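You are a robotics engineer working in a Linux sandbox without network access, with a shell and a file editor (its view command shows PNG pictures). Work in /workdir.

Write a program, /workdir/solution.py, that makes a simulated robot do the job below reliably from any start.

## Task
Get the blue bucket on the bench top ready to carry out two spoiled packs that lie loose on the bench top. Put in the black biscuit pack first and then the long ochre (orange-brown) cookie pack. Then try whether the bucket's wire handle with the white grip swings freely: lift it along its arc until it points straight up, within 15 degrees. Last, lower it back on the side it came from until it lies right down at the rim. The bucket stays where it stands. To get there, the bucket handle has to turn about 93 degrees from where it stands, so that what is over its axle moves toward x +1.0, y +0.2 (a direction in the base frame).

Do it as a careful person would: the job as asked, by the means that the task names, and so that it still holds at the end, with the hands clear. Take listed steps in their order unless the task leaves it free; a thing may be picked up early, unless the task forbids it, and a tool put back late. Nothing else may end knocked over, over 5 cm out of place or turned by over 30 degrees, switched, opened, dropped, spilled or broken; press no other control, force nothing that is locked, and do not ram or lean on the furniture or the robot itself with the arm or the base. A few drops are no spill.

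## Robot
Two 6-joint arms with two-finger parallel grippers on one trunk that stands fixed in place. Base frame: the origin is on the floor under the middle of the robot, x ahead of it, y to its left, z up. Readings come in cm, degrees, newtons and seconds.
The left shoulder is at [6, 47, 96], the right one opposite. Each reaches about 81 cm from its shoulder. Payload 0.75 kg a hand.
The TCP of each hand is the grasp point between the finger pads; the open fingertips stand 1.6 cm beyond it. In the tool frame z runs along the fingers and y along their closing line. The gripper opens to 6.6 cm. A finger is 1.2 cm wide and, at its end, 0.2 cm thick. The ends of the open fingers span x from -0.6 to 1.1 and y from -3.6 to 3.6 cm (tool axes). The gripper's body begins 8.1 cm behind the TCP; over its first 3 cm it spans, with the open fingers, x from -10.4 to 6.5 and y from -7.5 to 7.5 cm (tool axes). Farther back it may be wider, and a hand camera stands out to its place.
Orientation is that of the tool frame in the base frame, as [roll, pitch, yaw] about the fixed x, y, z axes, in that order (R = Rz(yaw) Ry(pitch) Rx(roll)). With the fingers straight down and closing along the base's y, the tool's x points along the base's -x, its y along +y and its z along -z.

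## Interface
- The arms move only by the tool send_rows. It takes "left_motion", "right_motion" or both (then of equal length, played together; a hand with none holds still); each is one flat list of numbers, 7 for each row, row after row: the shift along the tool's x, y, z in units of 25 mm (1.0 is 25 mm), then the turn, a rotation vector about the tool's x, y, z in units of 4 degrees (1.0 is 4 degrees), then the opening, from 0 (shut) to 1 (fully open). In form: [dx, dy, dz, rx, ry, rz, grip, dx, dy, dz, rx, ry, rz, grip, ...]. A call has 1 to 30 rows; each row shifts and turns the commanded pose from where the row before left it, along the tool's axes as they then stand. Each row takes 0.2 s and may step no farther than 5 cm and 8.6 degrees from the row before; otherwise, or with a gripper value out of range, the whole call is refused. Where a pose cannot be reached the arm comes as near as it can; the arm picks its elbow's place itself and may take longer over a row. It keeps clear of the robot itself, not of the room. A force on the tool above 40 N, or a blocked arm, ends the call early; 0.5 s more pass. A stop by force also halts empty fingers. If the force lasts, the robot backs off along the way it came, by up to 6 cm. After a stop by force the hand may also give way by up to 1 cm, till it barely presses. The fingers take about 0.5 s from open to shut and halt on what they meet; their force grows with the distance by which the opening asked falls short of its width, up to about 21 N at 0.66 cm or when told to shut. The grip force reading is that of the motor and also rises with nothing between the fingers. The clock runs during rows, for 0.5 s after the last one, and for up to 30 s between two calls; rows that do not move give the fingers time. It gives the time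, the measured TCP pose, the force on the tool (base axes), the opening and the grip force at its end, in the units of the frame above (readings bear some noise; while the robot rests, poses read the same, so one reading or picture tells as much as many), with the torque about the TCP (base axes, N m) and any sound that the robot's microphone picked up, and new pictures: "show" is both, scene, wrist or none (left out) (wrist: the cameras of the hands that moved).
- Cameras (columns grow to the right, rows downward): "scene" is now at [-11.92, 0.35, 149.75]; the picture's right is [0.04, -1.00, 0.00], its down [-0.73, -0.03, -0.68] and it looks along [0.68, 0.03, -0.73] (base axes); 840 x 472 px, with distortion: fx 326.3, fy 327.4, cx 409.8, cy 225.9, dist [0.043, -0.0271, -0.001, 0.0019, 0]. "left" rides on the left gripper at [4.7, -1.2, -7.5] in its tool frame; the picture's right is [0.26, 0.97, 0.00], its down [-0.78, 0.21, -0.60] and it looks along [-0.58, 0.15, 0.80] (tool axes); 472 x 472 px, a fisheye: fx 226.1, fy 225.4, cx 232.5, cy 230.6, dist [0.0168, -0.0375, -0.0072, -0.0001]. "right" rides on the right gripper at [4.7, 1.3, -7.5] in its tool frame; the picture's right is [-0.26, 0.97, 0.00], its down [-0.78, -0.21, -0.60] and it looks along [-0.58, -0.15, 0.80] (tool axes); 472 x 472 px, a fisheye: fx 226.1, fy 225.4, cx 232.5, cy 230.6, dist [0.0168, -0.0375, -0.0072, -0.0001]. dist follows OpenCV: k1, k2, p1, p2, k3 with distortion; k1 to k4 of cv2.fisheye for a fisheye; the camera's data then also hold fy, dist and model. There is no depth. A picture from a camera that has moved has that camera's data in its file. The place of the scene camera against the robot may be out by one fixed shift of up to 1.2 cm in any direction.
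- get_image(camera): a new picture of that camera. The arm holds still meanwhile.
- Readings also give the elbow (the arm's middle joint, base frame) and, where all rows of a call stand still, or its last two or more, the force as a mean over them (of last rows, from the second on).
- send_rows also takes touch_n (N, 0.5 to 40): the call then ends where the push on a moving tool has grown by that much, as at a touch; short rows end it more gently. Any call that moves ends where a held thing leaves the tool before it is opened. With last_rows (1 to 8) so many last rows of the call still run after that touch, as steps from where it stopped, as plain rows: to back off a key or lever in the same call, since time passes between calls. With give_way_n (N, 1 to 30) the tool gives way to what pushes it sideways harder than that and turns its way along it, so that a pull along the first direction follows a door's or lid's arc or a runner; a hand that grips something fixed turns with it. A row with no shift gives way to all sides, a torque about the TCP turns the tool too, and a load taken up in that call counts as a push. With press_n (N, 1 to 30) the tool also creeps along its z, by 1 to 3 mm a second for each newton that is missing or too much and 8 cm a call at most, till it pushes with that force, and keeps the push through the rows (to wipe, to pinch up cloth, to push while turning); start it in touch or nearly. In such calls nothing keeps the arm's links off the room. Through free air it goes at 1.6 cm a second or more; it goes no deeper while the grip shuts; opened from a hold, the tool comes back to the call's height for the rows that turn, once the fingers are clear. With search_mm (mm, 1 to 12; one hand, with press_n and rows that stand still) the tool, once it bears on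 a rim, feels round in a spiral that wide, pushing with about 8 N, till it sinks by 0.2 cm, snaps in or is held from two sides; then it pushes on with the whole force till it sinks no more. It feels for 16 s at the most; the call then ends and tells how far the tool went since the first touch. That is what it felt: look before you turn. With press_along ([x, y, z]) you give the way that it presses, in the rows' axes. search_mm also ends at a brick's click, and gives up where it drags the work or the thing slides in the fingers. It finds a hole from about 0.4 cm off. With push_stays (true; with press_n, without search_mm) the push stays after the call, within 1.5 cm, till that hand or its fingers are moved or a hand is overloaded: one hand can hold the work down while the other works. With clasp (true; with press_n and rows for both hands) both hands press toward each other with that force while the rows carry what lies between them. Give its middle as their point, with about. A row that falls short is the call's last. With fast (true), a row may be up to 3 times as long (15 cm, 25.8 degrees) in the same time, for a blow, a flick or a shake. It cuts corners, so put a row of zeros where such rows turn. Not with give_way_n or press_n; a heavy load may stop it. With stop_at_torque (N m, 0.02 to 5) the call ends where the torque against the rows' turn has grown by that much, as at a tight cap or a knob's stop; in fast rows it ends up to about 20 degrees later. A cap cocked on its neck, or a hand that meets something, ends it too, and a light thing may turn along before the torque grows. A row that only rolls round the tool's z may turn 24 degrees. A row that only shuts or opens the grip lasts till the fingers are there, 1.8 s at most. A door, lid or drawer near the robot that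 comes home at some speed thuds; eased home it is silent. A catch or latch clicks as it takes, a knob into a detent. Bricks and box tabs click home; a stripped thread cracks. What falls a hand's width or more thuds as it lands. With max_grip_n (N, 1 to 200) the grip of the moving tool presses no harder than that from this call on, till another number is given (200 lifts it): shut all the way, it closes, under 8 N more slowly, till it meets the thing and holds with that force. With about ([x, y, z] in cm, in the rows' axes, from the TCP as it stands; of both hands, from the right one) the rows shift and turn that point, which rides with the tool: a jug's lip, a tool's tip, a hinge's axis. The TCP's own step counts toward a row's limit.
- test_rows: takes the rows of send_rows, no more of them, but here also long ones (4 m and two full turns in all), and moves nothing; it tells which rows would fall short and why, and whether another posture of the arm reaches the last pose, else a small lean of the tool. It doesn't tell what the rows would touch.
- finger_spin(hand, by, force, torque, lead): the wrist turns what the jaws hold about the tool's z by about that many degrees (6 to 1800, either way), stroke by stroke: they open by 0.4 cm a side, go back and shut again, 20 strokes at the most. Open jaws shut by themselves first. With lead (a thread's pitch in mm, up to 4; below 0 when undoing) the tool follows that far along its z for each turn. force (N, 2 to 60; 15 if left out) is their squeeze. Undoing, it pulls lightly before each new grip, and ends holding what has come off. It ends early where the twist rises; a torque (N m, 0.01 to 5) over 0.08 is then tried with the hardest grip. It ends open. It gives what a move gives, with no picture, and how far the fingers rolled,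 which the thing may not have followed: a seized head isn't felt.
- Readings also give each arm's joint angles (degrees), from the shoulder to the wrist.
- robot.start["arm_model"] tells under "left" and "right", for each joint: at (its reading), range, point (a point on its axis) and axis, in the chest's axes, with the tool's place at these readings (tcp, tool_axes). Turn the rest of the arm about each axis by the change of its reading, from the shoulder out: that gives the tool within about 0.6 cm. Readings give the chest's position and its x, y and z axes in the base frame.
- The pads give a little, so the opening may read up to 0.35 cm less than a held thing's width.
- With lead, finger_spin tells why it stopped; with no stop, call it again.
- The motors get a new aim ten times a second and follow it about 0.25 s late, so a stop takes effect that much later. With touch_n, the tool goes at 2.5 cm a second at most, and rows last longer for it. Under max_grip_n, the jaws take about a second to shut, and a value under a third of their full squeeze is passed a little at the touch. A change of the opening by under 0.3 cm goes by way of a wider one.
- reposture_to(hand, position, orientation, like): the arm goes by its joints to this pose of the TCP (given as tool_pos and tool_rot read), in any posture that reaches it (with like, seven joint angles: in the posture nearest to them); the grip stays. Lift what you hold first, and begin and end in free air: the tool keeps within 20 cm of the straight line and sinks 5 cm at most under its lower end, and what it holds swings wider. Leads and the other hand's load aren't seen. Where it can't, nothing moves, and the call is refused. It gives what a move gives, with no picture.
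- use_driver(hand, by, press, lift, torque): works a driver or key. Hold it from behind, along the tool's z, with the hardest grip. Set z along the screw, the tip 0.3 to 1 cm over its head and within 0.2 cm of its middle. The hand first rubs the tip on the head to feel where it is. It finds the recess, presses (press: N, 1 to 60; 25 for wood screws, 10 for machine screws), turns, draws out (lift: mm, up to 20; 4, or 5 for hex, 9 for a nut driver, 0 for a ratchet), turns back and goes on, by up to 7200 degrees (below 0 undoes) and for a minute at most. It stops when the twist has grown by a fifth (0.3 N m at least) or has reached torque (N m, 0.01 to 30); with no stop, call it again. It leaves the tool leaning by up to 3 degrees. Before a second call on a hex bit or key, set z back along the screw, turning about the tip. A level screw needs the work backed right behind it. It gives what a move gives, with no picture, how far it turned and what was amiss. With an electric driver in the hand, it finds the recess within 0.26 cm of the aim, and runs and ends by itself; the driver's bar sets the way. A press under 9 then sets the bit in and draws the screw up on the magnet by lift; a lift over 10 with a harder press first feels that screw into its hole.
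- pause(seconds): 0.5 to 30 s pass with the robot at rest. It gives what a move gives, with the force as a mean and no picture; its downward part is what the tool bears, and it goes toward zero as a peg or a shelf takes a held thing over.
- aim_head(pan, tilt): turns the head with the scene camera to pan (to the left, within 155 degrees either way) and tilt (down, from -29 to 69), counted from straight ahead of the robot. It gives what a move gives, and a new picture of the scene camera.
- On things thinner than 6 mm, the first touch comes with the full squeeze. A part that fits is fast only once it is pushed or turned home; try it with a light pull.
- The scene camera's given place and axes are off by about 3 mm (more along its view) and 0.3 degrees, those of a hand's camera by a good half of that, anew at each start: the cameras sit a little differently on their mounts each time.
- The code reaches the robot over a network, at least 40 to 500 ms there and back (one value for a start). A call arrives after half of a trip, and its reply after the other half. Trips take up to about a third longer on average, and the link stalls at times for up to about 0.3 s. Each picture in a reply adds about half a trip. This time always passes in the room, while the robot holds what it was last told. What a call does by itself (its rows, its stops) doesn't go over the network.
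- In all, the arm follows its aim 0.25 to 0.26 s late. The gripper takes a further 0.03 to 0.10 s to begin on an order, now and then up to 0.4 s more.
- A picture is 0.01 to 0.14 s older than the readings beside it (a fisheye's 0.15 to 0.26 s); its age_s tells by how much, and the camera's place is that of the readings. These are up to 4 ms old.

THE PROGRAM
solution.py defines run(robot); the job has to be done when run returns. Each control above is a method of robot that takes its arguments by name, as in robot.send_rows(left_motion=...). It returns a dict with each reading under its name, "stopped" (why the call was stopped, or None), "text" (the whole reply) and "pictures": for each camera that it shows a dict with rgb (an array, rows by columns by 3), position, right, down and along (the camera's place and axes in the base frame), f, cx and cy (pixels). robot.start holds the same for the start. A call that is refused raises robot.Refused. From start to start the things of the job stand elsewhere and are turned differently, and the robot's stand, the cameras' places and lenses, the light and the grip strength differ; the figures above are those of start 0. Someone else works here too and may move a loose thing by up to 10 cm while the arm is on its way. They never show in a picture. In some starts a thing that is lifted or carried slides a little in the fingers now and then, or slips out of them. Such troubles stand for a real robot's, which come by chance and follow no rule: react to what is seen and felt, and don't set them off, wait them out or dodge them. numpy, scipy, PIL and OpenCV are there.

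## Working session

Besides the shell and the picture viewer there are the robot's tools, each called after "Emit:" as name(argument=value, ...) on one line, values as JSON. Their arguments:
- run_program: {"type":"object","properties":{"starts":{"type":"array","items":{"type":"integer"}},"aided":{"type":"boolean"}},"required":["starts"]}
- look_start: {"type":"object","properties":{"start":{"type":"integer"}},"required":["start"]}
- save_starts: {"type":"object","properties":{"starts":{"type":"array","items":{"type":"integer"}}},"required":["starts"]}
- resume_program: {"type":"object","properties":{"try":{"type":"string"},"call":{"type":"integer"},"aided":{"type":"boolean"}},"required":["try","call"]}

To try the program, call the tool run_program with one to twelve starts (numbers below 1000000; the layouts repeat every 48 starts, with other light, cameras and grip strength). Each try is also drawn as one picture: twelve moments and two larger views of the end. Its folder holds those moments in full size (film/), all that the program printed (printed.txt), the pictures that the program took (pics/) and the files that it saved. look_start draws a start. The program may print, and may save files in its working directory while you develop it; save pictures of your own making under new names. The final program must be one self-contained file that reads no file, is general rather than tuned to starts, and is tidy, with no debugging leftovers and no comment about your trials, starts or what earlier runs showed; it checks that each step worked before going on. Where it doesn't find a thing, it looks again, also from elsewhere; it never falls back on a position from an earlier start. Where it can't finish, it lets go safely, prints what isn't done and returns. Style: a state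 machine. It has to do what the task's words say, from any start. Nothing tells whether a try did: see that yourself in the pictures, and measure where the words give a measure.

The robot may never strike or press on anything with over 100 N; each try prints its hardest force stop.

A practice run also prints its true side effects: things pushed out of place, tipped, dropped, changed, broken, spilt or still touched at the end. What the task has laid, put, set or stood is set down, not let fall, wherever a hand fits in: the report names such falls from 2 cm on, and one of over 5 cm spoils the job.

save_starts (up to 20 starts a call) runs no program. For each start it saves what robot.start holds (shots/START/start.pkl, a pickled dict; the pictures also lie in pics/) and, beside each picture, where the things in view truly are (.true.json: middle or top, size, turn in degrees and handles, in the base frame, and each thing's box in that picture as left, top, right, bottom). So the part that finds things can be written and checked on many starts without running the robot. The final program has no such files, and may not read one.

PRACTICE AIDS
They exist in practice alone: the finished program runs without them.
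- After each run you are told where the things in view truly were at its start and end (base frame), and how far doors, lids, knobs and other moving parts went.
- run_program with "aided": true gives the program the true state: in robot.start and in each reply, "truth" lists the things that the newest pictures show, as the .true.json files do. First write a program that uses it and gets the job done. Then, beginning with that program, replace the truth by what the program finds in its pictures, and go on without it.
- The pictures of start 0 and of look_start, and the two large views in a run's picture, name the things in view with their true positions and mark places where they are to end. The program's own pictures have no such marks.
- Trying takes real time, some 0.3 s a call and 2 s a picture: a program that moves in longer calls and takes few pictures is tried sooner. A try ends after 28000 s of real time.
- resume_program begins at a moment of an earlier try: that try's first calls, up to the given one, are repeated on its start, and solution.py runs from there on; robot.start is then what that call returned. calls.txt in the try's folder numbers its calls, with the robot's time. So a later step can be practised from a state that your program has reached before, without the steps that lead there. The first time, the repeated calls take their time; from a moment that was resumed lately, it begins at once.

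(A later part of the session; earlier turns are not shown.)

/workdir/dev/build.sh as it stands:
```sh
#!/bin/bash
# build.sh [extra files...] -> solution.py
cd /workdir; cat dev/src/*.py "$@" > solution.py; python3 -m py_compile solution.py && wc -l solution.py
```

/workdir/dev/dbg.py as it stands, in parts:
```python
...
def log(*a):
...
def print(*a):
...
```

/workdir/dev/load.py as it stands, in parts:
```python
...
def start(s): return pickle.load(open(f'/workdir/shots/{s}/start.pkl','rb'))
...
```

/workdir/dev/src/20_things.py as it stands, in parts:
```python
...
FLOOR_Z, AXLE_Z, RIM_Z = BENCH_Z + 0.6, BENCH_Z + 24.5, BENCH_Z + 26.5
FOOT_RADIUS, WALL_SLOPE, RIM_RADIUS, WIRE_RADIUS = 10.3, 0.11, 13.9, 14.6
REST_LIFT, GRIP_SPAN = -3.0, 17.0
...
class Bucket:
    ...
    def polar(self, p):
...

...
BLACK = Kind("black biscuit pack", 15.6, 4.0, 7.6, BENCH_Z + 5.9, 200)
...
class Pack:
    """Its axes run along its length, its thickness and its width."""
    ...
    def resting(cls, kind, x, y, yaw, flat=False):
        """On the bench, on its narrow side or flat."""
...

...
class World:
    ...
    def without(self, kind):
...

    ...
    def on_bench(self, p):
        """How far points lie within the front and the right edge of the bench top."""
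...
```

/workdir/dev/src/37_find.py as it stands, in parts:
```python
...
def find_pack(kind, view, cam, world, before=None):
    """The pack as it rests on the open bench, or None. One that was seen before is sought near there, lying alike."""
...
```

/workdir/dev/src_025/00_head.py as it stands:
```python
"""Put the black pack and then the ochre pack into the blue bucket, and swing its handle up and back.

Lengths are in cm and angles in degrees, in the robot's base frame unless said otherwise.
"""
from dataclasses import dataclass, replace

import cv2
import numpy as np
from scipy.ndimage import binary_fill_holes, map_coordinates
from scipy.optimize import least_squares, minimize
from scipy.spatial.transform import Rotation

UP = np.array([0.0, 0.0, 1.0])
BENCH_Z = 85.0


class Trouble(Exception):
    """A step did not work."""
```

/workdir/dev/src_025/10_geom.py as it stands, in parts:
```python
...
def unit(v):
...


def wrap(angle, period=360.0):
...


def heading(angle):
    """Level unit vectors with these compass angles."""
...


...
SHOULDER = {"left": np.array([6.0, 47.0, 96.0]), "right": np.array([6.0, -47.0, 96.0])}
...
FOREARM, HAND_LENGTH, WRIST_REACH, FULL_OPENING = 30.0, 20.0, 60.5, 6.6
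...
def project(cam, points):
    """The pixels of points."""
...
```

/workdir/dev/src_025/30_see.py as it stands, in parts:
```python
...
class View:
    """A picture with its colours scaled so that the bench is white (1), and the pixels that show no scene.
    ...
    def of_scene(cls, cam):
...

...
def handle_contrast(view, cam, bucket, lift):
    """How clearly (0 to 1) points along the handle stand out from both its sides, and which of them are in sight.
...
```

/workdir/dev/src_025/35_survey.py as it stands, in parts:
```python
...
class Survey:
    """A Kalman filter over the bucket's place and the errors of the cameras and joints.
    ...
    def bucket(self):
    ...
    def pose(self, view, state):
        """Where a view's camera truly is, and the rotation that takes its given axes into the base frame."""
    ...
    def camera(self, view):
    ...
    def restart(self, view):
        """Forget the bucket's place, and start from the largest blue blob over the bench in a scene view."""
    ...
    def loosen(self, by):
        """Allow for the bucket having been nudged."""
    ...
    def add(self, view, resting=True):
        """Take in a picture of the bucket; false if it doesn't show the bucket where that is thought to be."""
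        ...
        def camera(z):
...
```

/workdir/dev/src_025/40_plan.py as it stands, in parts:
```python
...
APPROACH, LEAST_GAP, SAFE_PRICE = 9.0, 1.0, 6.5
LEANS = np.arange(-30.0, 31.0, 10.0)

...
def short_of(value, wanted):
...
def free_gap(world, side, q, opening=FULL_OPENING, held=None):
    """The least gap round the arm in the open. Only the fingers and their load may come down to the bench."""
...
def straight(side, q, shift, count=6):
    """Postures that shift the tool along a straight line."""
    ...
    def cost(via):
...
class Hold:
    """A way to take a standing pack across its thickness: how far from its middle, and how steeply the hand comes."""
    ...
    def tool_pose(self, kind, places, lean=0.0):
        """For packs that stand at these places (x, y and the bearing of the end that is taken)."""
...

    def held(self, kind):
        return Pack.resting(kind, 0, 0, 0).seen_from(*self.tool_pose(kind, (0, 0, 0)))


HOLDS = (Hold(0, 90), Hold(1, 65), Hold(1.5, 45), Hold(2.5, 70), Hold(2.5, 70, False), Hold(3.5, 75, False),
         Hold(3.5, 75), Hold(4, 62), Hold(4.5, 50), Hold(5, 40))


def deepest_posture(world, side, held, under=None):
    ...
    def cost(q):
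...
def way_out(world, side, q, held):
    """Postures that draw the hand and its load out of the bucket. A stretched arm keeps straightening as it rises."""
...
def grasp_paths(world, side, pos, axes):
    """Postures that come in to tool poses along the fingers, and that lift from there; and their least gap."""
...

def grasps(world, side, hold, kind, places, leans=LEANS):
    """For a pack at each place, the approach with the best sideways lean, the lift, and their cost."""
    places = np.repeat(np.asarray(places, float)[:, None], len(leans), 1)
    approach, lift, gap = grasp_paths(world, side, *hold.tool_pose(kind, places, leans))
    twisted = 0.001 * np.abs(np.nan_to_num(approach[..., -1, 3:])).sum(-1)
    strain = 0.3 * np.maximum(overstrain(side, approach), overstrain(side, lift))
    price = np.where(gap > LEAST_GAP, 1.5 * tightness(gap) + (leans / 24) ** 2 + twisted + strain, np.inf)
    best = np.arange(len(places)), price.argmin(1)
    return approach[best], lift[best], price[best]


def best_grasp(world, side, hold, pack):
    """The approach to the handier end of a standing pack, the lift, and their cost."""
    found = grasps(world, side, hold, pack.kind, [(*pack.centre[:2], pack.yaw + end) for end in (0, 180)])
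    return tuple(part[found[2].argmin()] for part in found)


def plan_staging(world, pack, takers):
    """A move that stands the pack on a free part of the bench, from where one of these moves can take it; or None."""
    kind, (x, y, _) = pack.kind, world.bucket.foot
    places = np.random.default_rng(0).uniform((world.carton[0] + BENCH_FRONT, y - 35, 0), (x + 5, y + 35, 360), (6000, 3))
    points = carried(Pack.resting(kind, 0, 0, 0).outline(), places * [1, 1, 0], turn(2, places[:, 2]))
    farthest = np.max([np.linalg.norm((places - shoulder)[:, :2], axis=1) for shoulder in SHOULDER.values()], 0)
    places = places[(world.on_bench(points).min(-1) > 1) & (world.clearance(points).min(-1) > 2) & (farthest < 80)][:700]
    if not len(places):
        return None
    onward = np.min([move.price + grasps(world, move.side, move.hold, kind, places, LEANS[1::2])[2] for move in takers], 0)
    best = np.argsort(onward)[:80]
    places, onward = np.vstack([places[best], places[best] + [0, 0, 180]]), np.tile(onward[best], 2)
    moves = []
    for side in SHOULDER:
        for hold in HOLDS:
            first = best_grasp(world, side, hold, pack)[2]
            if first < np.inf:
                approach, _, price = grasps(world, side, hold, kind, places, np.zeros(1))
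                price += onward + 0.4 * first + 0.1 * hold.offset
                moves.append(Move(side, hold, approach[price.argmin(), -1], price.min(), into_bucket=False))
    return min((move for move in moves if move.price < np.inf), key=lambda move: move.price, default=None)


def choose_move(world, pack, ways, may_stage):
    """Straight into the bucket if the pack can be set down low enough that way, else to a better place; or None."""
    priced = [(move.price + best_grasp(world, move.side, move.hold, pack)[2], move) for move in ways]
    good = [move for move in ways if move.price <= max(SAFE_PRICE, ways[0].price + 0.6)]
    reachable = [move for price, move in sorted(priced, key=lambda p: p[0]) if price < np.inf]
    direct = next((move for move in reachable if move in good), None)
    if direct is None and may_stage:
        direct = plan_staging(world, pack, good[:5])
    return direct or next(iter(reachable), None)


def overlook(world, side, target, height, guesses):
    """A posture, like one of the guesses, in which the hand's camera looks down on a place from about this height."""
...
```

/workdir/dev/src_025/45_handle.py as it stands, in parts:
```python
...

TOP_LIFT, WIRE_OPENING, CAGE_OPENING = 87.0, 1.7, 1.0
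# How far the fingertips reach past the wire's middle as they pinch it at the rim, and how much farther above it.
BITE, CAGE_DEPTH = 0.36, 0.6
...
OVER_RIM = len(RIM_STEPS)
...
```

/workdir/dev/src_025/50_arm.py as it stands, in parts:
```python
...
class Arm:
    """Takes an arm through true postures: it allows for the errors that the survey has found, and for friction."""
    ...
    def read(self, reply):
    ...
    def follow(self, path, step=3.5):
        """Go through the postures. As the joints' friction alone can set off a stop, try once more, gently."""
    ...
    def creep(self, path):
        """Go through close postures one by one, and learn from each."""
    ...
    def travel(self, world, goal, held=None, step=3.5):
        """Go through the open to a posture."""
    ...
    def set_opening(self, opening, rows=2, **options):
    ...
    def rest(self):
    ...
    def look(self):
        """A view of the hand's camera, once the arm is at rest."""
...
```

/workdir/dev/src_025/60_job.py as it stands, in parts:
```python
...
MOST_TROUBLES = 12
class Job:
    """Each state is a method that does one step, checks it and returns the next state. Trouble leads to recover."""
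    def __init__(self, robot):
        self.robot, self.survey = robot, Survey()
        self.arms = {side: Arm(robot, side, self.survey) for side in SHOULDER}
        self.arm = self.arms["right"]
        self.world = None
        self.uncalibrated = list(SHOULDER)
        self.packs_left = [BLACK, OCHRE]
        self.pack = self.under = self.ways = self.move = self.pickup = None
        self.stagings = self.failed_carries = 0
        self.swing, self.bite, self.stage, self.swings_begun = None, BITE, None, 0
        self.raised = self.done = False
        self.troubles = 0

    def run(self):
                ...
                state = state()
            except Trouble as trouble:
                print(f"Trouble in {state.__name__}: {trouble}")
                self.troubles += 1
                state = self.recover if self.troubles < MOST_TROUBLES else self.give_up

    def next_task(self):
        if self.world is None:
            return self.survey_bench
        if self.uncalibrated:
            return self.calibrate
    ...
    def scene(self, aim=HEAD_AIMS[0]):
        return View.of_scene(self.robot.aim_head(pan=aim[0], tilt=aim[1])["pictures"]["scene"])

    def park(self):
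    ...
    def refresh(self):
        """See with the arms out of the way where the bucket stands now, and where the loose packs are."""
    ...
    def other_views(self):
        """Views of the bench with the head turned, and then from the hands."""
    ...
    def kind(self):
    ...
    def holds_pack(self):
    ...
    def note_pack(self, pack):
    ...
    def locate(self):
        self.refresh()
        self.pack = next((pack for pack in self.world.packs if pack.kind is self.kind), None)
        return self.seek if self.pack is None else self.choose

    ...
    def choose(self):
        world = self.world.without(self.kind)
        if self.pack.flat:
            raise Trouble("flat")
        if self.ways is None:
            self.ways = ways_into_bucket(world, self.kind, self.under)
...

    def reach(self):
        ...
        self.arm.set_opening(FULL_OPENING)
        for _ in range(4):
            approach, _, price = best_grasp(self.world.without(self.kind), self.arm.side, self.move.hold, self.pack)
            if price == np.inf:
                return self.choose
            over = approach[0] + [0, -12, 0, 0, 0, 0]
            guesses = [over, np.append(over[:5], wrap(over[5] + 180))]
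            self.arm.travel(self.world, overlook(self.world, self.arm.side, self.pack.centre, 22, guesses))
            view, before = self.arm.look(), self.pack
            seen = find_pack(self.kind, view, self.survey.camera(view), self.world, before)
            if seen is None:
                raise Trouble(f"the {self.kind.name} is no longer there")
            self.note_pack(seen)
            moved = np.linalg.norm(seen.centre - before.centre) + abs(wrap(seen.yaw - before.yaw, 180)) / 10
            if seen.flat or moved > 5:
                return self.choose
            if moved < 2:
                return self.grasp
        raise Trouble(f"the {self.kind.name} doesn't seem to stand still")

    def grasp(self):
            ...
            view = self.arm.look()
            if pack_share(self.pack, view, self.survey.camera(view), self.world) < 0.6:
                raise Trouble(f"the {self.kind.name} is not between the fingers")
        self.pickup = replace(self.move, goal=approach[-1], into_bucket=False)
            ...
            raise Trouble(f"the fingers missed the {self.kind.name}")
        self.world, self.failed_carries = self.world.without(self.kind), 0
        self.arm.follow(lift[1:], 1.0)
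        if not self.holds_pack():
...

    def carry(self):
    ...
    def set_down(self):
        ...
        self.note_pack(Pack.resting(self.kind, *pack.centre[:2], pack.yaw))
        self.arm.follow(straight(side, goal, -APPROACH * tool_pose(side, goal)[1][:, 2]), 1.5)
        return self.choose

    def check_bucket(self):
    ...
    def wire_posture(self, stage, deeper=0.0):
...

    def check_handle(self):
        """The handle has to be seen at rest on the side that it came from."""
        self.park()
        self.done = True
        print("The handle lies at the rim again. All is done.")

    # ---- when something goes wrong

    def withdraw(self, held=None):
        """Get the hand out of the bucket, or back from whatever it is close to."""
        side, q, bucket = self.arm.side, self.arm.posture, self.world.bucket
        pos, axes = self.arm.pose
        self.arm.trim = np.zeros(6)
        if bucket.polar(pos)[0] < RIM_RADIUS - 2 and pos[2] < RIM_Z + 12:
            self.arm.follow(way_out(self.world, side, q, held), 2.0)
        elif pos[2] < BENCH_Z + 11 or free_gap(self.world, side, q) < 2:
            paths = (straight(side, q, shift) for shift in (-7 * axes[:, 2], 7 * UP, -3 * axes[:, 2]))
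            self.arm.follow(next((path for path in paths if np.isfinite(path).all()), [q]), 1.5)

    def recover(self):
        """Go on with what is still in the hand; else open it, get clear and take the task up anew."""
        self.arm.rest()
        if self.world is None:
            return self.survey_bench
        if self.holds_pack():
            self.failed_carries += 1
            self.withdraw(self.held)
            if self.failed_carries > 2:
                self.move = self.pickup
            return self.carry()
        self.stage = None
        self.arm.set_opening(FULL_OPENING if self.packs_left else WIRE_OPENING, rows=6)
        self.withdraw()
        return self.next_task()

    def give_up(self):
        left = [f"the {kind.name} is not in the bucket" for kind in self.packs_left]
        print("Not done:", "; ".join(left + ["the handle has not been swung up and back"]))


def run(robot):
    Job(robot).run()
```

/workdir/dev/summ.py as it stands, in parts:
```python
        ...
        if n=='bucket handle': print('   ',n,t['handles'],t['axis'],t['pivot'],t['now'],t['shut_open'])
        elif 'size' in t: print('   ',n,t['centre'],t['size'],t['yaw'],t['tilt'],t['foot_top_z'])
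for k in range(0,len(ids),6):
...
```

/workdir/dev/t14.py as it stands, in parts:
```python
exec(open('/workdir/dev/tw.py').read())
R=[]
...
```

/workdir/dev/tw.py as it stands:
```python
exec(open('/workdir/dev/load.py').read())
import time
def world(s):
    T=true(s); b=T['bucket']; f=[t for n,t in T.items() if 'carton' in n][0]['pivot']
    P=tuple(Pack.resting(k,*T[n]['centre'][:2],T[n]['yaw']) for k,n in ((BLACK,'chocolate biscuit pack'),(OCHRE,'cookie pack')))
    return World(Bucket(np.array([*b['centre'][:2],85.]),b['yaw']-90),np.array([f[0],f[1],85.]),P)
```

```bash
cd /workdir; python3 - <<'E'
def sub(p,*pairs):
    s=open(p).read()
    for a,b in zip(pairs[::2],pairs[1::2]):
        assert s.count(a)==1,(p,a,s.count(a)); s=s.replace(a,b)
    open(p,'w').write(s)
sub('dev/src/40_plan.py',
'''    def held(self, kind):
''','''    def scoop_pose(self, kind, places, lean):
        """For flat packs, which are wider than the fingers open: one tip under the near side, one over the top."""
        axes = self.tool_pose(kind, places, SCOOP_LEAN + lean / 4)[1]
        tip = places * [1, 1, 0] - (kind.width / 2 - 0.5) * heading(places[..., 2] + 90) + (BENCH_Z + 0.3) * UP
        return tip - 1.6 * axes[..., 2] + FULL_OPENING / 2 * axes[..., 1] * np.sign(axes[..., 2:, 1]), axes

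    def held(self, kind):
''',
'LEANS = np.arange(-30.0, 31.0, 10.0)','LEANS, SCOOP_LEAN = np.arange(-30.0, 31.0, 10.0), 45.0',
'''Hold(4.5, 50), Hold(5, 40))
''','''Hold(4.5, 50), Hold(5, 40))
SCOOPS = tuple(Hold(0, slope, camera_down) for slope in (50, 70, 90, 110, 130) for camera_down in (True, False))
''',
'def grasps(world, side, hold, kind, places, leans=LEANS):','def grasps(world, side, hold, kind, places, leans=LEANS, flat=False):',
'''    approach, lift, gap = grasp_paths(world, side, *hold.tool_pose(kind, places, leans))
''','''    pose = hold.scoop_pose if flat else hold.tool_pose
    approach, lift, gap = grasp_paths(world, side, *pose(kind, places, leans))
''',
'''    """The approach to the handier end of a standing pack, the lift, and their cost."""
    found = grasps(world, side, hold, pack.kind, [(*pack.centre[:2], pack.yaw + end) for end in (0, 180)])
''','''    """The approach to the handier end or side of a pack, the lift, and their cost."""
    found = grasps(world, side, hold, pack.kind, [(*pack.centre[:2], pack.yaw + end) for end in (0, 180)], flat=pack.flat)
''',
'(world.on_bench(points).min(-1) > 1) &','(world.on_bench(points).min(-1) > 1.5) &',
'''    best = np.argsort(onward)[:80]
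''','''    onward += 0.3 * short_of(world.on_bench(places), 8)
    best = np.argsort(onward)[:80]
''',
'        for hold in HOLDS:\n            first','        for hold in SCOOPS if pack.flat else HOLDS:\n            first',
'price += onward + 0.4 * first + 0.1 * hold.offset','price += onward + 0.4 * first + 0.01 * abs(hold.slope - 90)',
'''    priced = [(move.price + best_grasp(world, move.side, move.hold, pack)[2], move) for move in ways]
    good = [move for move in ways if move.price <= max(SAFE_PRICE, ways[0].price + 0.6)]
''','''    good = [move for move in ways if move.price <= max(SAFE_PRICE, ways[0].price + 0.6)]
    if pack.flat:
        return plan_staging(world, pack, good[:5])
    priced = [(move.price + best_grasp(world, move.side, move.hold, pack)[2], move) for move in ways]
''')
sub('dev/src/45_handle.py','87.0, 1.7','85.0, 1.7')
sub('dev/src/60_job.py',
'self.stagings = self.failed_carries = 0','self.looks = self.doubts = self.stagings = self.failed_carries = 0',
'self.raised = self.done = False','self.raised = self.lowered = False',
'''            except Trouble as trouble:
                print(f"Trouble in {state.__name__}: {trouble}")
                self.troubles += 1
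                state = self.recover if self.troubles < MOST_TROUBLES else self.give_up

    def next_task(self):
''','''            except Trouble as trouble:
                print(f"Trouble in {state.__name__}: {trouble}")
                self.troubles += 1
                state = self.recover if self.troubles < MOST_TROUBLES + 4 else self.report

    def next_task(self):
        if self.troubles >= MOST_TROUBLES:
            return self.give_up
''',
'''        if self.pack.flat:
            raise Trouble("flat")
''','',
'''        for _ in range(4):
            approach, _, price = best_grasp(self.world.without(self.kind), self.arm.side, self.move.hold, self.pack)
            if price == np.inf:
                return self.choose
            over = approach[0] + [0, -12, 0, 0, 0, 0]
            guesses = [over, np.append(over[:5], wrap(over[5] + 180))]
            self.arm.travel(self.world, overlook(self.world, self.arm.side, self.pack.centre, 22, guesses))
            view, before = self.arm.look(), self.pack
            seen = find_pack(self.kind, view, self.survey.camera(view), self.world, before)
            if seen is None:
                raise Trouble(f"the {self.kind.name} is no longer there")
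            self.note_pack(seen)
            moved = np.linalg.norm(seen.centre - before.centre) + abs(wrap(seen.yaw - before.yaw, 180)) / 10
            if seen.flat or moved > 5:
                return self.choose
            if moved < 2:
                return self.grasp
        raise Trouble(f"the {self.kind.name} doesn't seem to stand still")
''','''        self.looks += 1
        if self.looks > 7:
            raise Trouble(f"the {self.kind.name} doesn't seem to stand still")
        approach, _, price = best_grasp(self.world.without(self.kind), self.arm.side, self.move.hold, self.pack)
        if price == np.inf:
            return self.choose
        over = approach[0] + [0, -12, 0, 0, 0, 0]
        guesses = [over, np.append(over[:5], wrap(over[5] + 180))]
        self.arm.travel(self.world, overlook(self.world, self.arm.side, self.pack.centre, 22, guesses))
        view, before = self.arm.look(), self.pack
        seen = find_pack(self.kind, view, self.survey.camera(view), self.world, before)
        if seen is None:
            raise Trouble(f"the {self.kind.name} is no longer there")
        self.note_pack(seen)
        moved = np.linalg.norm(seen.centre - before.centre) + abs(wrap(seen.yaw - before.yaw, 180)) / 10
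        if seen.flat != before.flat or moved > 5:
            return self.choose
        return self.grasp if moved < 2 else self.reach
''',
'''self.world) < 0.6:
''','''self.world) < 0.6 - 0.08 * self.doubts:
                self.doubts = min(self.doubts + 1, 3)
''',
'''        self.world, self.failed_carries = self.world.without(self.kind), 0
''','''        self.world = self.world.without(self.kind)
        self.looks = self.doubts = self.failed_carries = 0
''',
'''        self.refresh()
        self.pack = next(''','''        self.refresh()
        self.looks = 0
        self.pack = next(''',
'''[:, 2]), 1.5)
        return self.choose
''','''[:, 2]), 1.5)
        return self.choose if self.troubles < MOST_TROUBLES else self.give_up
''')
s=open('dev/src/60_job.py').read()
a=s.index('    def check_handle(self):'); b=s.index('def run(robot)')
s=s[:a]+'''    def check_handle(self):
        """With the arms out of the way, the handle has to be seen at rest on the side that it came from."""
        self.park()
        self.survey.loosen(0.5)
        for view in chain([self.scene()], self.other_views()):
            if self.survey.add(view, resting=False) and handle_rests(view, self.survey.camera(view), self.survey.bucket):
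                self.lowered = True
                break
        self.park()
        return self.report

    # ---- when something goes wrong

    def back_off(self):
        side, q, fingers = self.arm.side, self.arm.posture, self.arm.pose[1][:, 2]
        paths = (straight(side, q, shift) for shift in (-7 * fingers, 7 * unit(UP - fingers), -3 * fingers, 7 * UP))
        self.arm.follow(next((path for path in paths if np.isfinite(path).all()), [q]), 1.5)

    def withdraw(self, held=None):
        """Get the hand out of the bucket, or back from whatever it is close to."""
        side, q, pos = self.arm.side, self.arm.posture, self.arm.pose[0]
        if self.world.bucket.polar(pos)[0] < RIM_RADIUS - 2 and pos[2] < RIM_Z + 12:
            self.arm.follow(way_out(self.world, side, q, held), 2.0)
        elif pos[2] < BENCH_Z + 11 or free_gap(self.world, side, q) < 2:
            self.back_off()

    def leave_wire(self):
        """Go back down the handle's arc, as the wire may still be between the fingers, and let go of it there."""
        stage, self.stage = self.stage, None
        if stage > OVER_RIM:
            self.arm.set_opening(CAGE_OPENING)
            self.arm.creep([self.wire_posture(k, CAGE_DEPTH) for k in range(stage, OVER_RIM - 1, -1)])
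        elif stage < OVER_RIM and self.arm.opening == 0 and self.arm.width > 0.2:
            self.arm.creep([self.wire_posture(k) for k in range(stage, -1, -1)])
        self.arm.set_opening(WIRE_OPENING, rows=6)
        self.back_off()
        return self.next_task()

    def recover(self):
        """Go on with a pack that is still in the hand, or put it back; else get clear and take the task up anew."""
        self.arm.rest()
        self.arm.trim = np.zeros(6)
        if self.world is None:
            return self.next_task()
        if self.stage is not None:
            return self.leave_wire
        if self.holds_pack():
            self.failed_carries += 1
            if self.failed_carries > 2 or self.troubles >= MOST_TROUBLES:
                self.move = self.pickup
            self.withdraw(self.held)
            return self.carry()
        self.arm.set_opening(FULL_OPENING if self.packs_left else WIRE_OPENING, rows=6)
        self.withdraw()
        return self.next_task()

    def give_up(self):
        if self.world is not None:
            self.park()
        return self.report

    def report(self):
        undone = [f"the {kind.name} is not in the bucket" for kind in self.packs_left]
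        if not self.raised:
            undone.append("the handle has not been swung up and back")
        elif not self.lowered:
            undone.append("the handle was not seen back at the rim")
        print("Not done: " + "; ".join(undone) if undone else "The handle lies at the rim again. All is done.")


'''+s[b:]
open('dev/src/60_job.py','w').write(s)
sub('dev/src/00_head.py','from dataclasses import dataclass, replace\n','from dataclasses import dataclass, replace\nfrom itertools import chain\n')
E
cat > dev/t41.py <<'E'
exec(open('/workdir/dev/tw.py').read())
L=np.array([-3,15,30,50,70,90,110,130,150,165,183.])
for s in range(36):
    W=world(s); v=View.of_scene(start(s)['pictures']['scene']); S=Survey(); S.restart(v); cam=S.camera(v)
    c,sh=handle_contrast(v,cam,replace(S.bucket,yaw=S.bucket.yaw),L)
    sc=((c-.35)*sh).sum(-1)
    print(s,int(W.bucket.yaw),int(wrap(S.bucket.yaw-W.bucket.yaw)),'shown',sh[0].sum(),sh[-1].sum(),sc.round().astype(int))
E
OMP_NUM_THREADS=1 python3 dev/t41.py
```

```text
0 -171 0 shown 45 2 [ 19   4 -11  -8  -1  -5  -5  -5   0   5   0]
1 85 2 shown 23 23 [ 12   3  -3  -8  -2 -13 -14 -13  -9   0  -4]
2 76 1 shown 21 27 [  6   4   2   2  -3 -10 -11  -8  -7  -2  -8]
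3 -185 2 shown 45 2 [ 21   3 -10  -9 -10 -11 -12 -11 -11  -6   0]
4 -269 3 shown 27 21 [ 15   3  -8  -6 -14 -15 -10 -13 -10  -6  -7]
5 -179 0 shown 44 2 [ 21   4  -8 -10   1  -3  -6  -6  -2   4   0]
6 69 -2 shown 18 29 [  6   6  -2  -7 -10 -14 -14 -12 -10  -2  -6]
7 72 0 shown 20 27 [  6   3  -4  -6  -8 -15 -14 -13 -10  -1  -6]
8 -261 2 shown 27 21 [ 13   7  -3  -9  -5 -13 -13  -8 -11  -4  -5]
9 77 -1 shown 21 27 [  6   4  -5 -10 -13 -15 -10 -13 -12  -4  -5]
10 -253 1 shown 30 17 [ 16   0  -4  -3  -7 -10 -11  -8   1  -2  -2]
11 89 4 shown 27 22 [ 10   7   2  -5  -3  -7 -10  -9  -1   1  -6]
12 22 2 shown 8 38 [  2  -1  -7  -7  -8  -8  -7 -11 -12  -2  -9]
13 -17 -4 shown 4 43 [  2  -9 -11 -11 -11 -11 -10  -4 -13  -3 -10]
14 -6 -2 shown 2 44 [  1  -4  -9 -10 -10  -7   0  -7 -13  -1 -10]
15 24 4 shown 7 40 [  0  -6  -7  -7  -7  -9 -10 -12 -11  -5 -10]
16 -104 -2 shown 28 20 [ 16   1 -10  -7 -14 -14  -8  -9  -4   0  -4]
17 -265 3 shown 27 22 [ 13   5   4   2  -6  -5 -12 -10  -5  -2  -6]
18 -92 1 shown 27 21 [ 17   4  -8 -13 -13  -8  -1  -3  -8  -7  -5]
19 87 0 shown 23 24 [  8   4  -3  -6  -8 -14 -14 -14  -9   2  -6]
20 -182 0 shown 45 2 [ 19   0 -10  -5  -6 -12 -11 -11  -8  -6   0]
21 -27 -3 shown 6 41 [  2  -9 -11 -12 -12 -11  -8  -7  -9  -4  -9]
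22 -249 2 shown 28 20 [ 15   3   0 -10  -8 -13 -13 -12  -9  -7  -5]
23 -81 -1 shown 23 23 [ 11   4   4  -9 -12  -6  -1  -1   1  -1  -6]
24 26 -12 shown 5 42 [  1  -4  -8  -8 -10  -8  -6  -9 -11  -4 -11]
25 -180 2 shown 44 2 [ 20  -1 -13  -9  -6  -9 -12 -11  -7  -3   0]
26 -76 -2 shown 21 27 [  8   0  -9 -10 -13 -15  -6  -6  -2   3  -5]
27 -88 -3 shown 24 23 [ 13   2  -6  -9 -11 -14  -7  -2  -4  -6  -5]
28 80 0 shown 20 28 [  9   8   1   3  -3   0 -11  -6  -5  -2  -8]
29 22 26 shown 12 35 [  1  -4  -4  -8  -8 -12 -11 -12 -12  -5 -10]
30 6 2 shown 1 45 [  0  -1  -8  -9 -11  -7  -7  -9 -13  -4 -10]
31 10 -2 shown 1 45 [  0  -7  -9  -6  -8  -8 -10  -9 -14  -7 -11]
32 25 5 shown 5 40 [  1   2   1  -2  -4  -3   0 -10 -11  -3 -10]
33 -183 0 shown 45 1 [ 18   2 -10  -9  -4 -10 -10 -11 -10   0   0]
34 -3 -45 shown 11 37 [  0  -2  -4  -6  -7 -13 -12 -13 -10  -6  -9]
35 78 2 shown 22 27 [  7   4  -2  -9 -13 -15  -8 -14 -11  -3  -6]
```

```bash
cd /workdir; cat >> dev/src/37_find.py <<'E'


def handle_rests(view, cam, bucket):
    """Whether the picture speaks for the handle lying on its own side, rather than standing or lying opposite."""
    contrast, shown = handle_contrast(view, cam, bucket, np.linspace(REST_LIFT, 180 - REST_LIFT, 5))
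    return ((contrast - 0.35) * shown).sum(-1).argmax() == 0
E
cat > dev/t42.py <<'E'
exec(open('/workdir/dev/tw.py').read())
def hs(m): return '%s(%g,%g%s)%.1f'%(m.side[0].upper(),m.hold.offset,m.hold.slope,'' if m.hold.camera_down else ',F',m.price)
for s in map(int,sys.argv[1:]):
    W0=world(s); o=[s]
    for pack in W0.packs:
        W=W0.without(pack.kind); pack=Pack.resting(pack.kind,*pack.centre[:2],pack.yaw,True)
        r=[(best_grasp(W,side,h,pack)[2],side[0],h.slope,h.camera_down) for side in SHOULDER for h in SCOOPS]
        r=sorted(x for x in r if x[0]<np.inf); o+=['|',len(r),*['%.1f%s%d%s'%(x[0],x[1],x[2],'' if x[3] else 'F') for x in r[:3]]]
    print(*o,flush=True)
E
export OMP_NUM_THREADS=1; python3 dev/t42.py $(seq 0 17) > /tmp/a & python3 dev/t42.py $(seq 18 35) > /tmp/b; wait; cat /tmp/a /tmp/b; tail -5 runs/022_start19/calls.txt | cut -c1-150; tail -5 runs/020_start26/calls.txt | cut -c1-150; cat dev/aid.py | head -50
```

```text
0 | 6 0.1r70F 0.1r90F 1.0r90 | 9 0.2l70 0.2l110 0.3l70F
1 | 7 0.1r90 0.2r70 0.3r70F | 9 0.1l90F 0.1l70F 0.2l110F
2 | 8 0.1r110 0.2r110F 1.2r130 | 8 0.1l110 0.1l90 0.2l70
3 | 8 0.1r70F 0.1r90F 0.3r70 | 8 0.1l110 0.1l90 0.2l70
4 | 6 0.1r90F 0.7r70F 0.9r90 | 10 0.1l70F 0.1l90F 0.2l110F
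5 | 7 0.1r70F 0.2r90F 0.2r110 | 7 0.1l90 0.2l70 0.2l70F
6 | 7 0.1r70F 0.2r90F 0.2r110F | 9 0.2l110 0.2l90F 0.2l90
7 | 8 0.2r90F 0.2r110F 0.2r70F | 8 0.1l110 0.1l90 0.2l70F
8 | 16 0.2r90 0.2r110 0.2r70 | 8 0.1l70F 0.1l90F 0.2l70
9 | 7 0.1r110 0.1r90 0.2r70 | 8 0.1l70F 0.1l90F 0.3l110
10 | 4 0.1r70 0.5r70F 1.2r50F | 8 0.1l90 0.1l110 0.2l70
11 | 8 0.2r110F 0.2r110 0.8r90F | 9 0.1l70F 0.1l90F 0.2l110
12 | 9 0.2r110F 0.2r110 0.2r70F | 6 0.1l110 0.1l90 1.0l90F
13 | 9 0.1r110 0.1r90 0.2r70 | 10 0.2l70 0.2l110F 0.3l70F
14 | 6 0.1r70F 0.1r110 1.2r50F | 8 0.1l90F 0.2l110F 0.2l70
15 | 6 0.1r70F 0.1r110 1.2r50F | 6 0.1l110 0.1l70F 1.2l130
16 | 8 0.1r70F 0.1r90F 1.2r50F | 8 0.2l70F 0.2l90F 0.2l90
17 | 7 0.2r90 0.2r90F 0.2r110F | 7 0.1l110 0.1l70F 1.2l130
18 | 9 0.1r110 0.1r70F 0.4r110F | 8 0.1l110 0.1l90 0.2l70
19 | 4 0.2r110F 0.3r110 1.3r130 | 8 0.1l70F 0.1l90F 0.3l110
20 | 5 0.4r110 1.2r130 1.4r130F | 10 0.2l110F 0.2l110 0.3l90
21 | 8 0.2r70F 1.0r70 1.2r50F | 14 0.2l90F 0.2l110F 0.2l70
22 | 6 0.1r70F 0.1r110 1.2r50F | 10 0.2l90 0.2l110F 0.2l70
23 | 7 0.1r90F 0.2r110F 0.5r110 | 10 0.1l90F 0.2l110F 0.2l70F
24 | 7 0.1r90 1.0r90F 1.2r50F | 6 0.1l90F 0.1l70F 1.0l90
25 | 7 0.1r90F 0.1r70F 0.3r110 | 10 0.1l90F 0.1l70F 0.2l110F
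26 | 6 0.1r110F 0.3r110 1.0r90 | 10 0.2l90 0.2l70 0.2l110F
27 | 8 0.1r90F 0.2r110F 0.2r110 | 8 0.1l110 0.2l90 0.2l90F
28 | 5 0.1r90F 0.1r70F 1.0r90 | 8 0.1l110 0.4l90 0.4l90F
29 | 10 0.1r90F 0.2r110F 0.3r110 | 8 0.2l110 0.2l90 0.2l70
30 | 6 0.1r70F 0.1r110 1.2r50F | 7 0.1l70F 0.1l110 0.4l90F
31 | 5 0.1r110 0.2r90 0.3r110F | 10 0.2l70 0.2l70F 0.4l90
32 | 10 0.2r90 0.2r70 0.2r70F | 7 0.1l110 0.1l90 0.8l70F
33 | 8 0.1r90 0.2r70 0.3r70F | 7 0.1l70F 0.1l110 1.2l50F
34 | 4 0.9r110 1.2r130 1.2r50F | 14 0.2l90F 0.2l70F 0.2l110F
35 | 6 0.1r70F 0.1r90F 0.3r70 | 10 0.2l110 0.2l70F 0.2l90
44 90.2 s pause
45 90.3 s get_image
46 93.0 s send_rows
47 93.2 s get_image
48 97.7 s send_rows
87 138.6 s send_rows
88 140.7 s send_rows
89 143.3 s send_rows
90 144.6 s send_rows
91 146.8 s send_rows


np.set_printoptions(precision=2, suppress=True, linewidth=190)
NAMES={BLACK:'chocolate biscuit pack',OCHRE:'cookie pack'}
def truth(d,name):
    c=[t for t in d.get('truth',[]) if name in t['name'] and (name!='bucket' or t['name']==name)]
    c=[t for t in c if t.get('centre',[0,0,0])[1]>-60 or 'carton' in name]
    return c[0] if c else None
def true_world(d):
    b=truth(d,'bucket'); f=truth(d,'carton')['pivot']
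    P=tuple(Pack.resting(k,*truth(d,n)['centre'][:2],truth(d,n)['yaw']) for k,n in NAMES.items())
    return World(Bucket(np.array([*b['centre'][:2],85.]),b['yaw']-90),np.array([f[0],f[1],85.]),P)
def say(tag,A,q=None):
    d=A.reply; e=A.pose[0]-tool_pose(A.side,q)[0] if q is not None else ''
    print(tag,A.side,'t',d['t'],'p',A.pose[0],'err',e,'f',d[A.side+'_wrist_force'],'w',A.width,A.squeeze,'q',A.posture.round(),'trim',A.trim.round(1),d.get('sound',''))
def calibrate(robot,count=4):
    S=Survey(); arms={s:Arm(robot,s,S) for s in SHOULDER}
    v=View.of_scene(robot.aim_head(pan=0,tilt=44)['pictures']['scene']); print('scene',S.restart(v),S.bucket)
    W=World(S.bucket,find_carton(v,S.camera(v)))
    W=replace(W,packs=tuple(p for p in (find_pack(k,v,S.camera(v),W) for k in NAMES) if p))
    for side,A in arms.items():
        V=[]
        for q in lookouts(W,side,W.bucket.foot+16*UP,count):
            A.travel(W,q); V.append(A.look())
        A.travel(W,HOME)
        S.mount(side,mount_shift(V)); print(side,[S.add(v) for v in V],S.state[S.JOINTS[side]],S.state[S.MOUNT[side]],S.bucket)
    return S,arms,replace(W,bucket=S.bucket)
import builtins
def print(*a,**k):
    with open('log.txt','a') as f: builtins.print(*a,file=f)
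import pickle
READS=[]
def log_reads():
    old=Arm.read
    def read(self,reply):
        old(self,reply); s=self.side
        READS.append((s,reply['t'],self.reading,getattr(self,'command',None),getattr(self,'sense',None),reply[s+'_wrist_force'],reply[s+'_wrist_torque'],reply.get('stopped'),self.width)); pickle.dump(READS,open('reads.pkl','wb'))
    Arm.read=read
```

```bash
cd /workdir; cat > dev/e13.py <<'E'


# ---- dev only: scoop trial with snapshots; ends once the pack stands
_SN=[]
def _snap(tag):
    A=_J.arm; A.rest(); r=_J.robot.get_image(camera='scene'); c=r['pictures']['scene']; u=project(c,A.pose[0]).astype(int)
    a=np.pad(c['rgb'],((60,60),(60,60),(0,0)))[u[1]:u[1]+120,u[0]:u[0]+120]; a=cv2.resize(a,(354,354),interpolation=cv2.INTER_CUBIC)
    h=_J.robot.get_image(camera=A.side); b=cv2.resize(h['pictures'][A.side]['rgb'],(354,354),interpolation=cv2.INTER_AREA)
    im=(255*(np.vstack([a,b])[...,::-1]/255.)**.7).astype(np.uint8).copy(); cv2.putText(im,tag,(3,14),0,.5,(0,255,255),1); _SN.append(im); cv2.imwrite('snaps.png',np.hstack(_SN))
    T=[t for t in r.get('truth',[])+h.get('truth',[]) if ('biscuit pack' if _J.kind is BLACK else 'cookie pack') in t['name'] and t['centre'][1]>-60]
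    log('  SNAP',tag,A.pose[0],'w',A.width,T and {k:T[0].get(k) for k in ('centre','size','yaw','tilt','foot_top_z','top_z')})
_sh=Arm.shut
def _shut(A,f):
    _snap('open'); r=_sh(A,f); _snap('shut'); return r
Arm.shut=_shut
_ca=Job.carry
def _carry(J):
    _snap('lifted'); return _ca(J)
Job.carry=_carry
_eo=Arm.ease_open
def _eo2(A,o):
    _snap('down'); _eo(A,o); _snap('let go')
Arm.ease_open=_eo2
_gr=Job.grasp
def grasp(J):
    if not J.pack.flat or len(_SN)>9: return None
    return _gr(J)
Job.grasp=grasp
_lo=Job.locate
def locate(J):
    r=_lo(J)
    if r==J.seek and J.kind is BLACK: J.packs_left.pop(0); return J.locate
    return r
Job.locate=locate
E
dev/build.sh dev/dbg.py dev/e13.py
```

```text
1880 solution.py
```

Emit:
resume_program(try="022_start19", call=48, aided=true)

```text
start 19: the program ran to its end; ended at 205 s after 35 calls; force stops 0; side effects: none; picture: runs/026_start19/film.png
truly, at the start (base frame, cm): chocolate biscuit pack middle [47.6, -19.6, 88.7], turned 12.0 degrees; bucket middle [48.6, 1.6, 98.2], turned 177.0 degrees; cookie pack middle [34.9, 30.3, 88.3], turned -102.0 degrees; bucket handle middle [49.4, 14.8, 108.8], turned to 93.0 degrees (shut 93.0, open -93.0); stock carton left flap middle [58.8, -37.0, 108.6], turned to 52.3 degrees (shut -90.0, open 60.0); clear key middle [69.0, 49.5, 93.3], slid to -0.0 (shut 0.0, open 0.3)
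truly, at the end (base frame, cm): chocolate biscuit pack middle [53.9, -21.1, 87.2]; bucket middle [48.6, 1.6, 98.2], turned 177.0 degrees; cookie pack middle [34.9, 30.3, 88.3], turned -102.0 degrees; bucket handle middle [49.4, 14.8, 108.8], turned to 93.0 degrees (shut 93.0, open -93.0); stock carton left flap middle [58.8, -37.0, 108.6], turned to 52.3 degrees (shut -90.0, open 60.0); stock carton back flap middle [82.0, -20.9, 110.1], turned to 38.2 degrees (shut -90.0, open 60.0); stock carton middle [82.0, -37.0, 94.9], turned 0.0 degrees; crisp bag middle [87.6, -37.0, 97.5], turned -90.0 degrees; stock carton front flap middle [82.0, -54.3, 108.8], turned to 55.4 degrees (shut -90.0, open 60.0)
truly, parts that move: bucket handle turns from 93 (shut) to -93 (open) degrees: 93 at the start, 93 to 93 on the way, 93 at the end; stock carton left flap turns from -90 (shut) to 60 (open) degrees: 52.3 at the start, 52.3 to 52.3 on the way, 52.3 at the end; clear key slides from 0 (shut) to 3 (open) mm: -0 at the start, -0 to -0 on the way, -0 at the end; print key slides from 0 (shut) to 3 (open) mm: -0 at the start, -0 to -0 on the way, -0 at the end; stock carton back flap turns from -90 (shut) to 60 (open) degrees: 38.2 at the start, 38.2 to 38.2 on the way, 38.2 at the end; stock carton front flap turns from -90 (shut) to 60 (open) degrees: 55.4 at the start, 55.4 to 55.4 on the way, 55.4 at the end
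```

```bash
cd /workdir; cat runs/026_start19/log.txt | cut -c1-220; cat runs/026_start19/printed.txt | tail; python3 dev/vw.py 026_start19
```

```text
   STOP [  0. -18.  90.  -0. 109.   0.] stopped in row 1 (right hand): the held thing left the tool; the commanded pose is now the
   STOP [ 36.  21.  86. -11.  56.  27.] stopped in row 1 (right hand): the held thing left the tool; the commanded pose is now the
survey_bench t98 cpu1 r [ 49.1 -20.   94.5] w 0.0 
calibrate t133 cpu5 l [ 29.7  46.3 115.4] w 6.59 (array([-0.1, -0.3,  0.3, -2.2, -0.4, -1.6,  0. ,  0. ]), Bucket(foot=array([47.88,  0.85, 85.  ]), yaw=np.float64(86.0)))
calibrate t175 cpu4 r [ 29.6 -46.9 116.3] w 0.0 (array([-0.8, -2.5,  2.2,  1.7, -0.7,  0.4,  0.1,  0.7]), Bucket(foot=array([48.56,  1.5 , 85.  ]), yaw=np.float64(86.0)))
locate t175 cpu2 r [ 29.6 -46.9 116.3] w 0.0 (array([ 52.3 , -20.01]), -5, np.False_)
choose t175 cpu15 r [ 29.6 -46.9 116.3] w 0.0 ('right', Hold(offset=5, slope=40, camera_down=True), 5.9, True)
   seen (array([ 52.64, -21.56]), -8, np.False_)
reach t205 cpu2 r [ 51.2 -23.2 104.5] w 6.59 (array([ 52.64, -21.56]), -8, np.False_)
[(0, 'find', 's'), (1, 'find', 's'), (2, 'find', 's'), (3, 'find', 's'), (4, 'find', 'r')]
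```

```bash
cd /workdir; python3 dev/t38.py 026_start19 0 2 4
```

```text
Traceback (most recent call last):
  File "/workdir/dev/t38.py", line 8, in <module>
    m,n=pack_masks(k,v,e['cam'],W)
        ~~~~~~~~~~^^^^^^^^^^^^^^^^
  File "<string>", line 731, in pack_masks
  File "<string>", line 418, in on_bench
TypeError: 'NoneType' object is not subscriptable
```

View /workdir/dev/z.png

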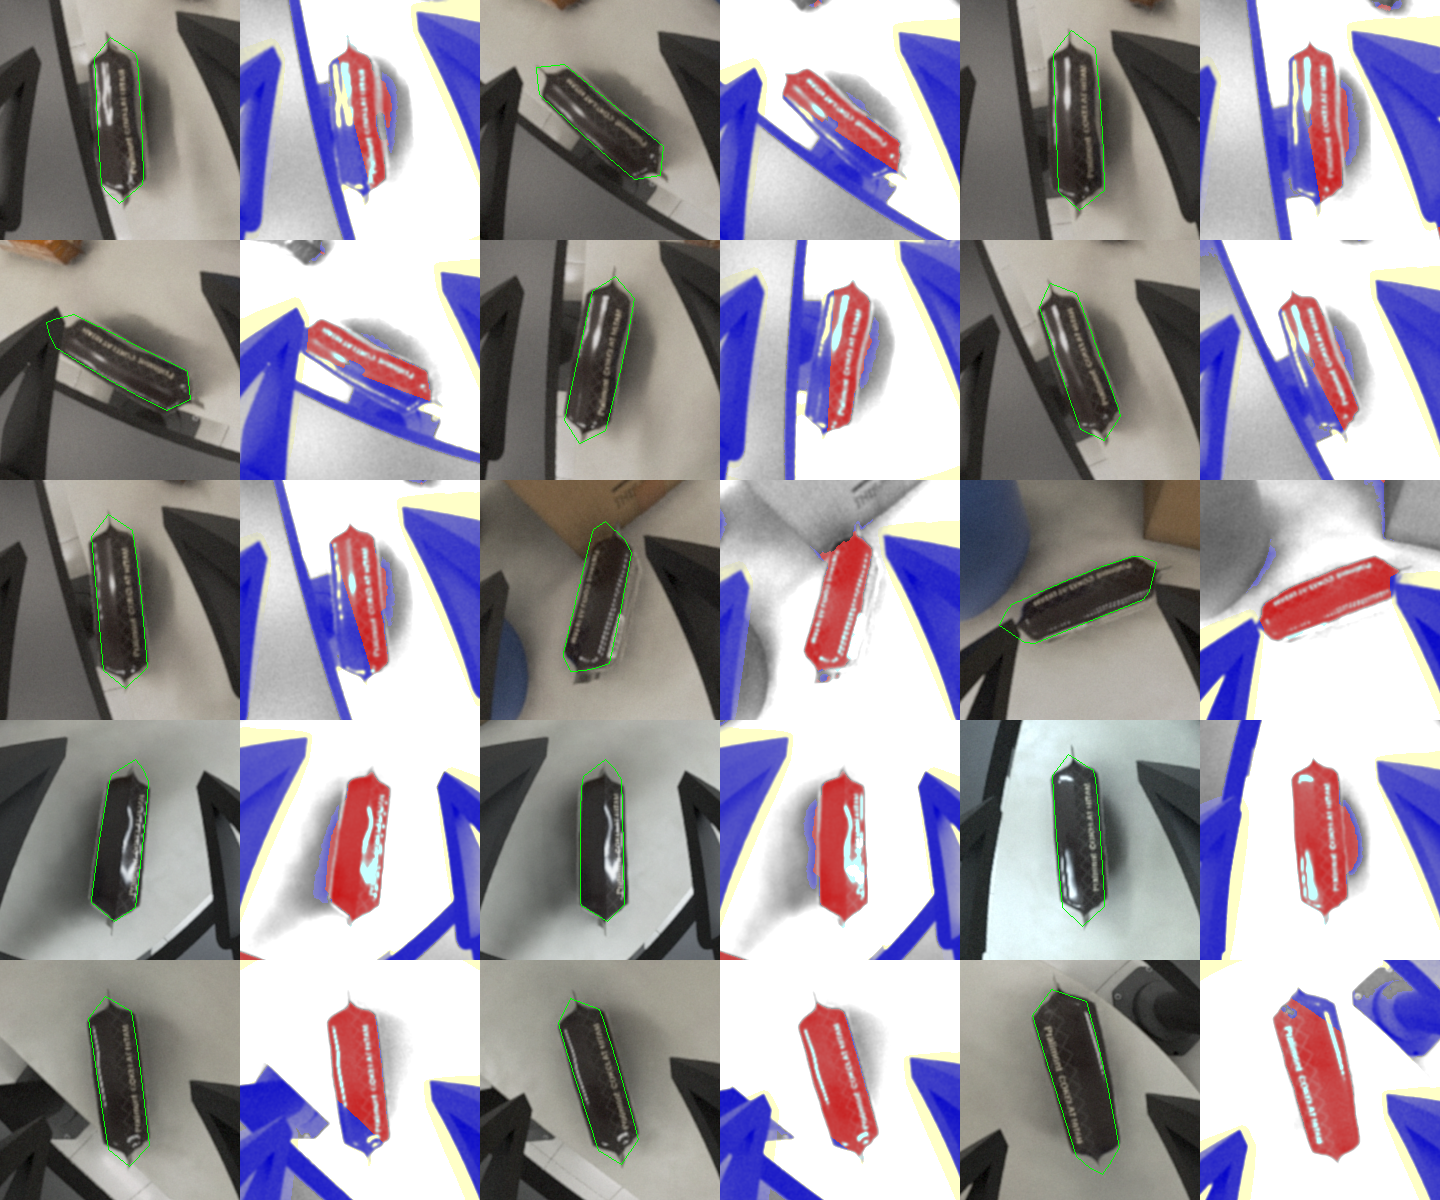

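```bash
cd /workdir; python3 dev/t38.py 026_start19 2 4 && python3 - <<'E'
import cv2
im=cv2.imread('/workdir/dev/z.png')[:,:960]; cv2.imwrite('/workdir/dev/z.png',cv2.resize(im,None,fx=1.5,fy=1.5,interpolation=cv2.INTER_CUBIC))
E
```

```text
2 (array([ 52.3 , -20.01]), -5, np.False_)
4 (array([ 52.64, -21.56]), -8, np.False_)
```

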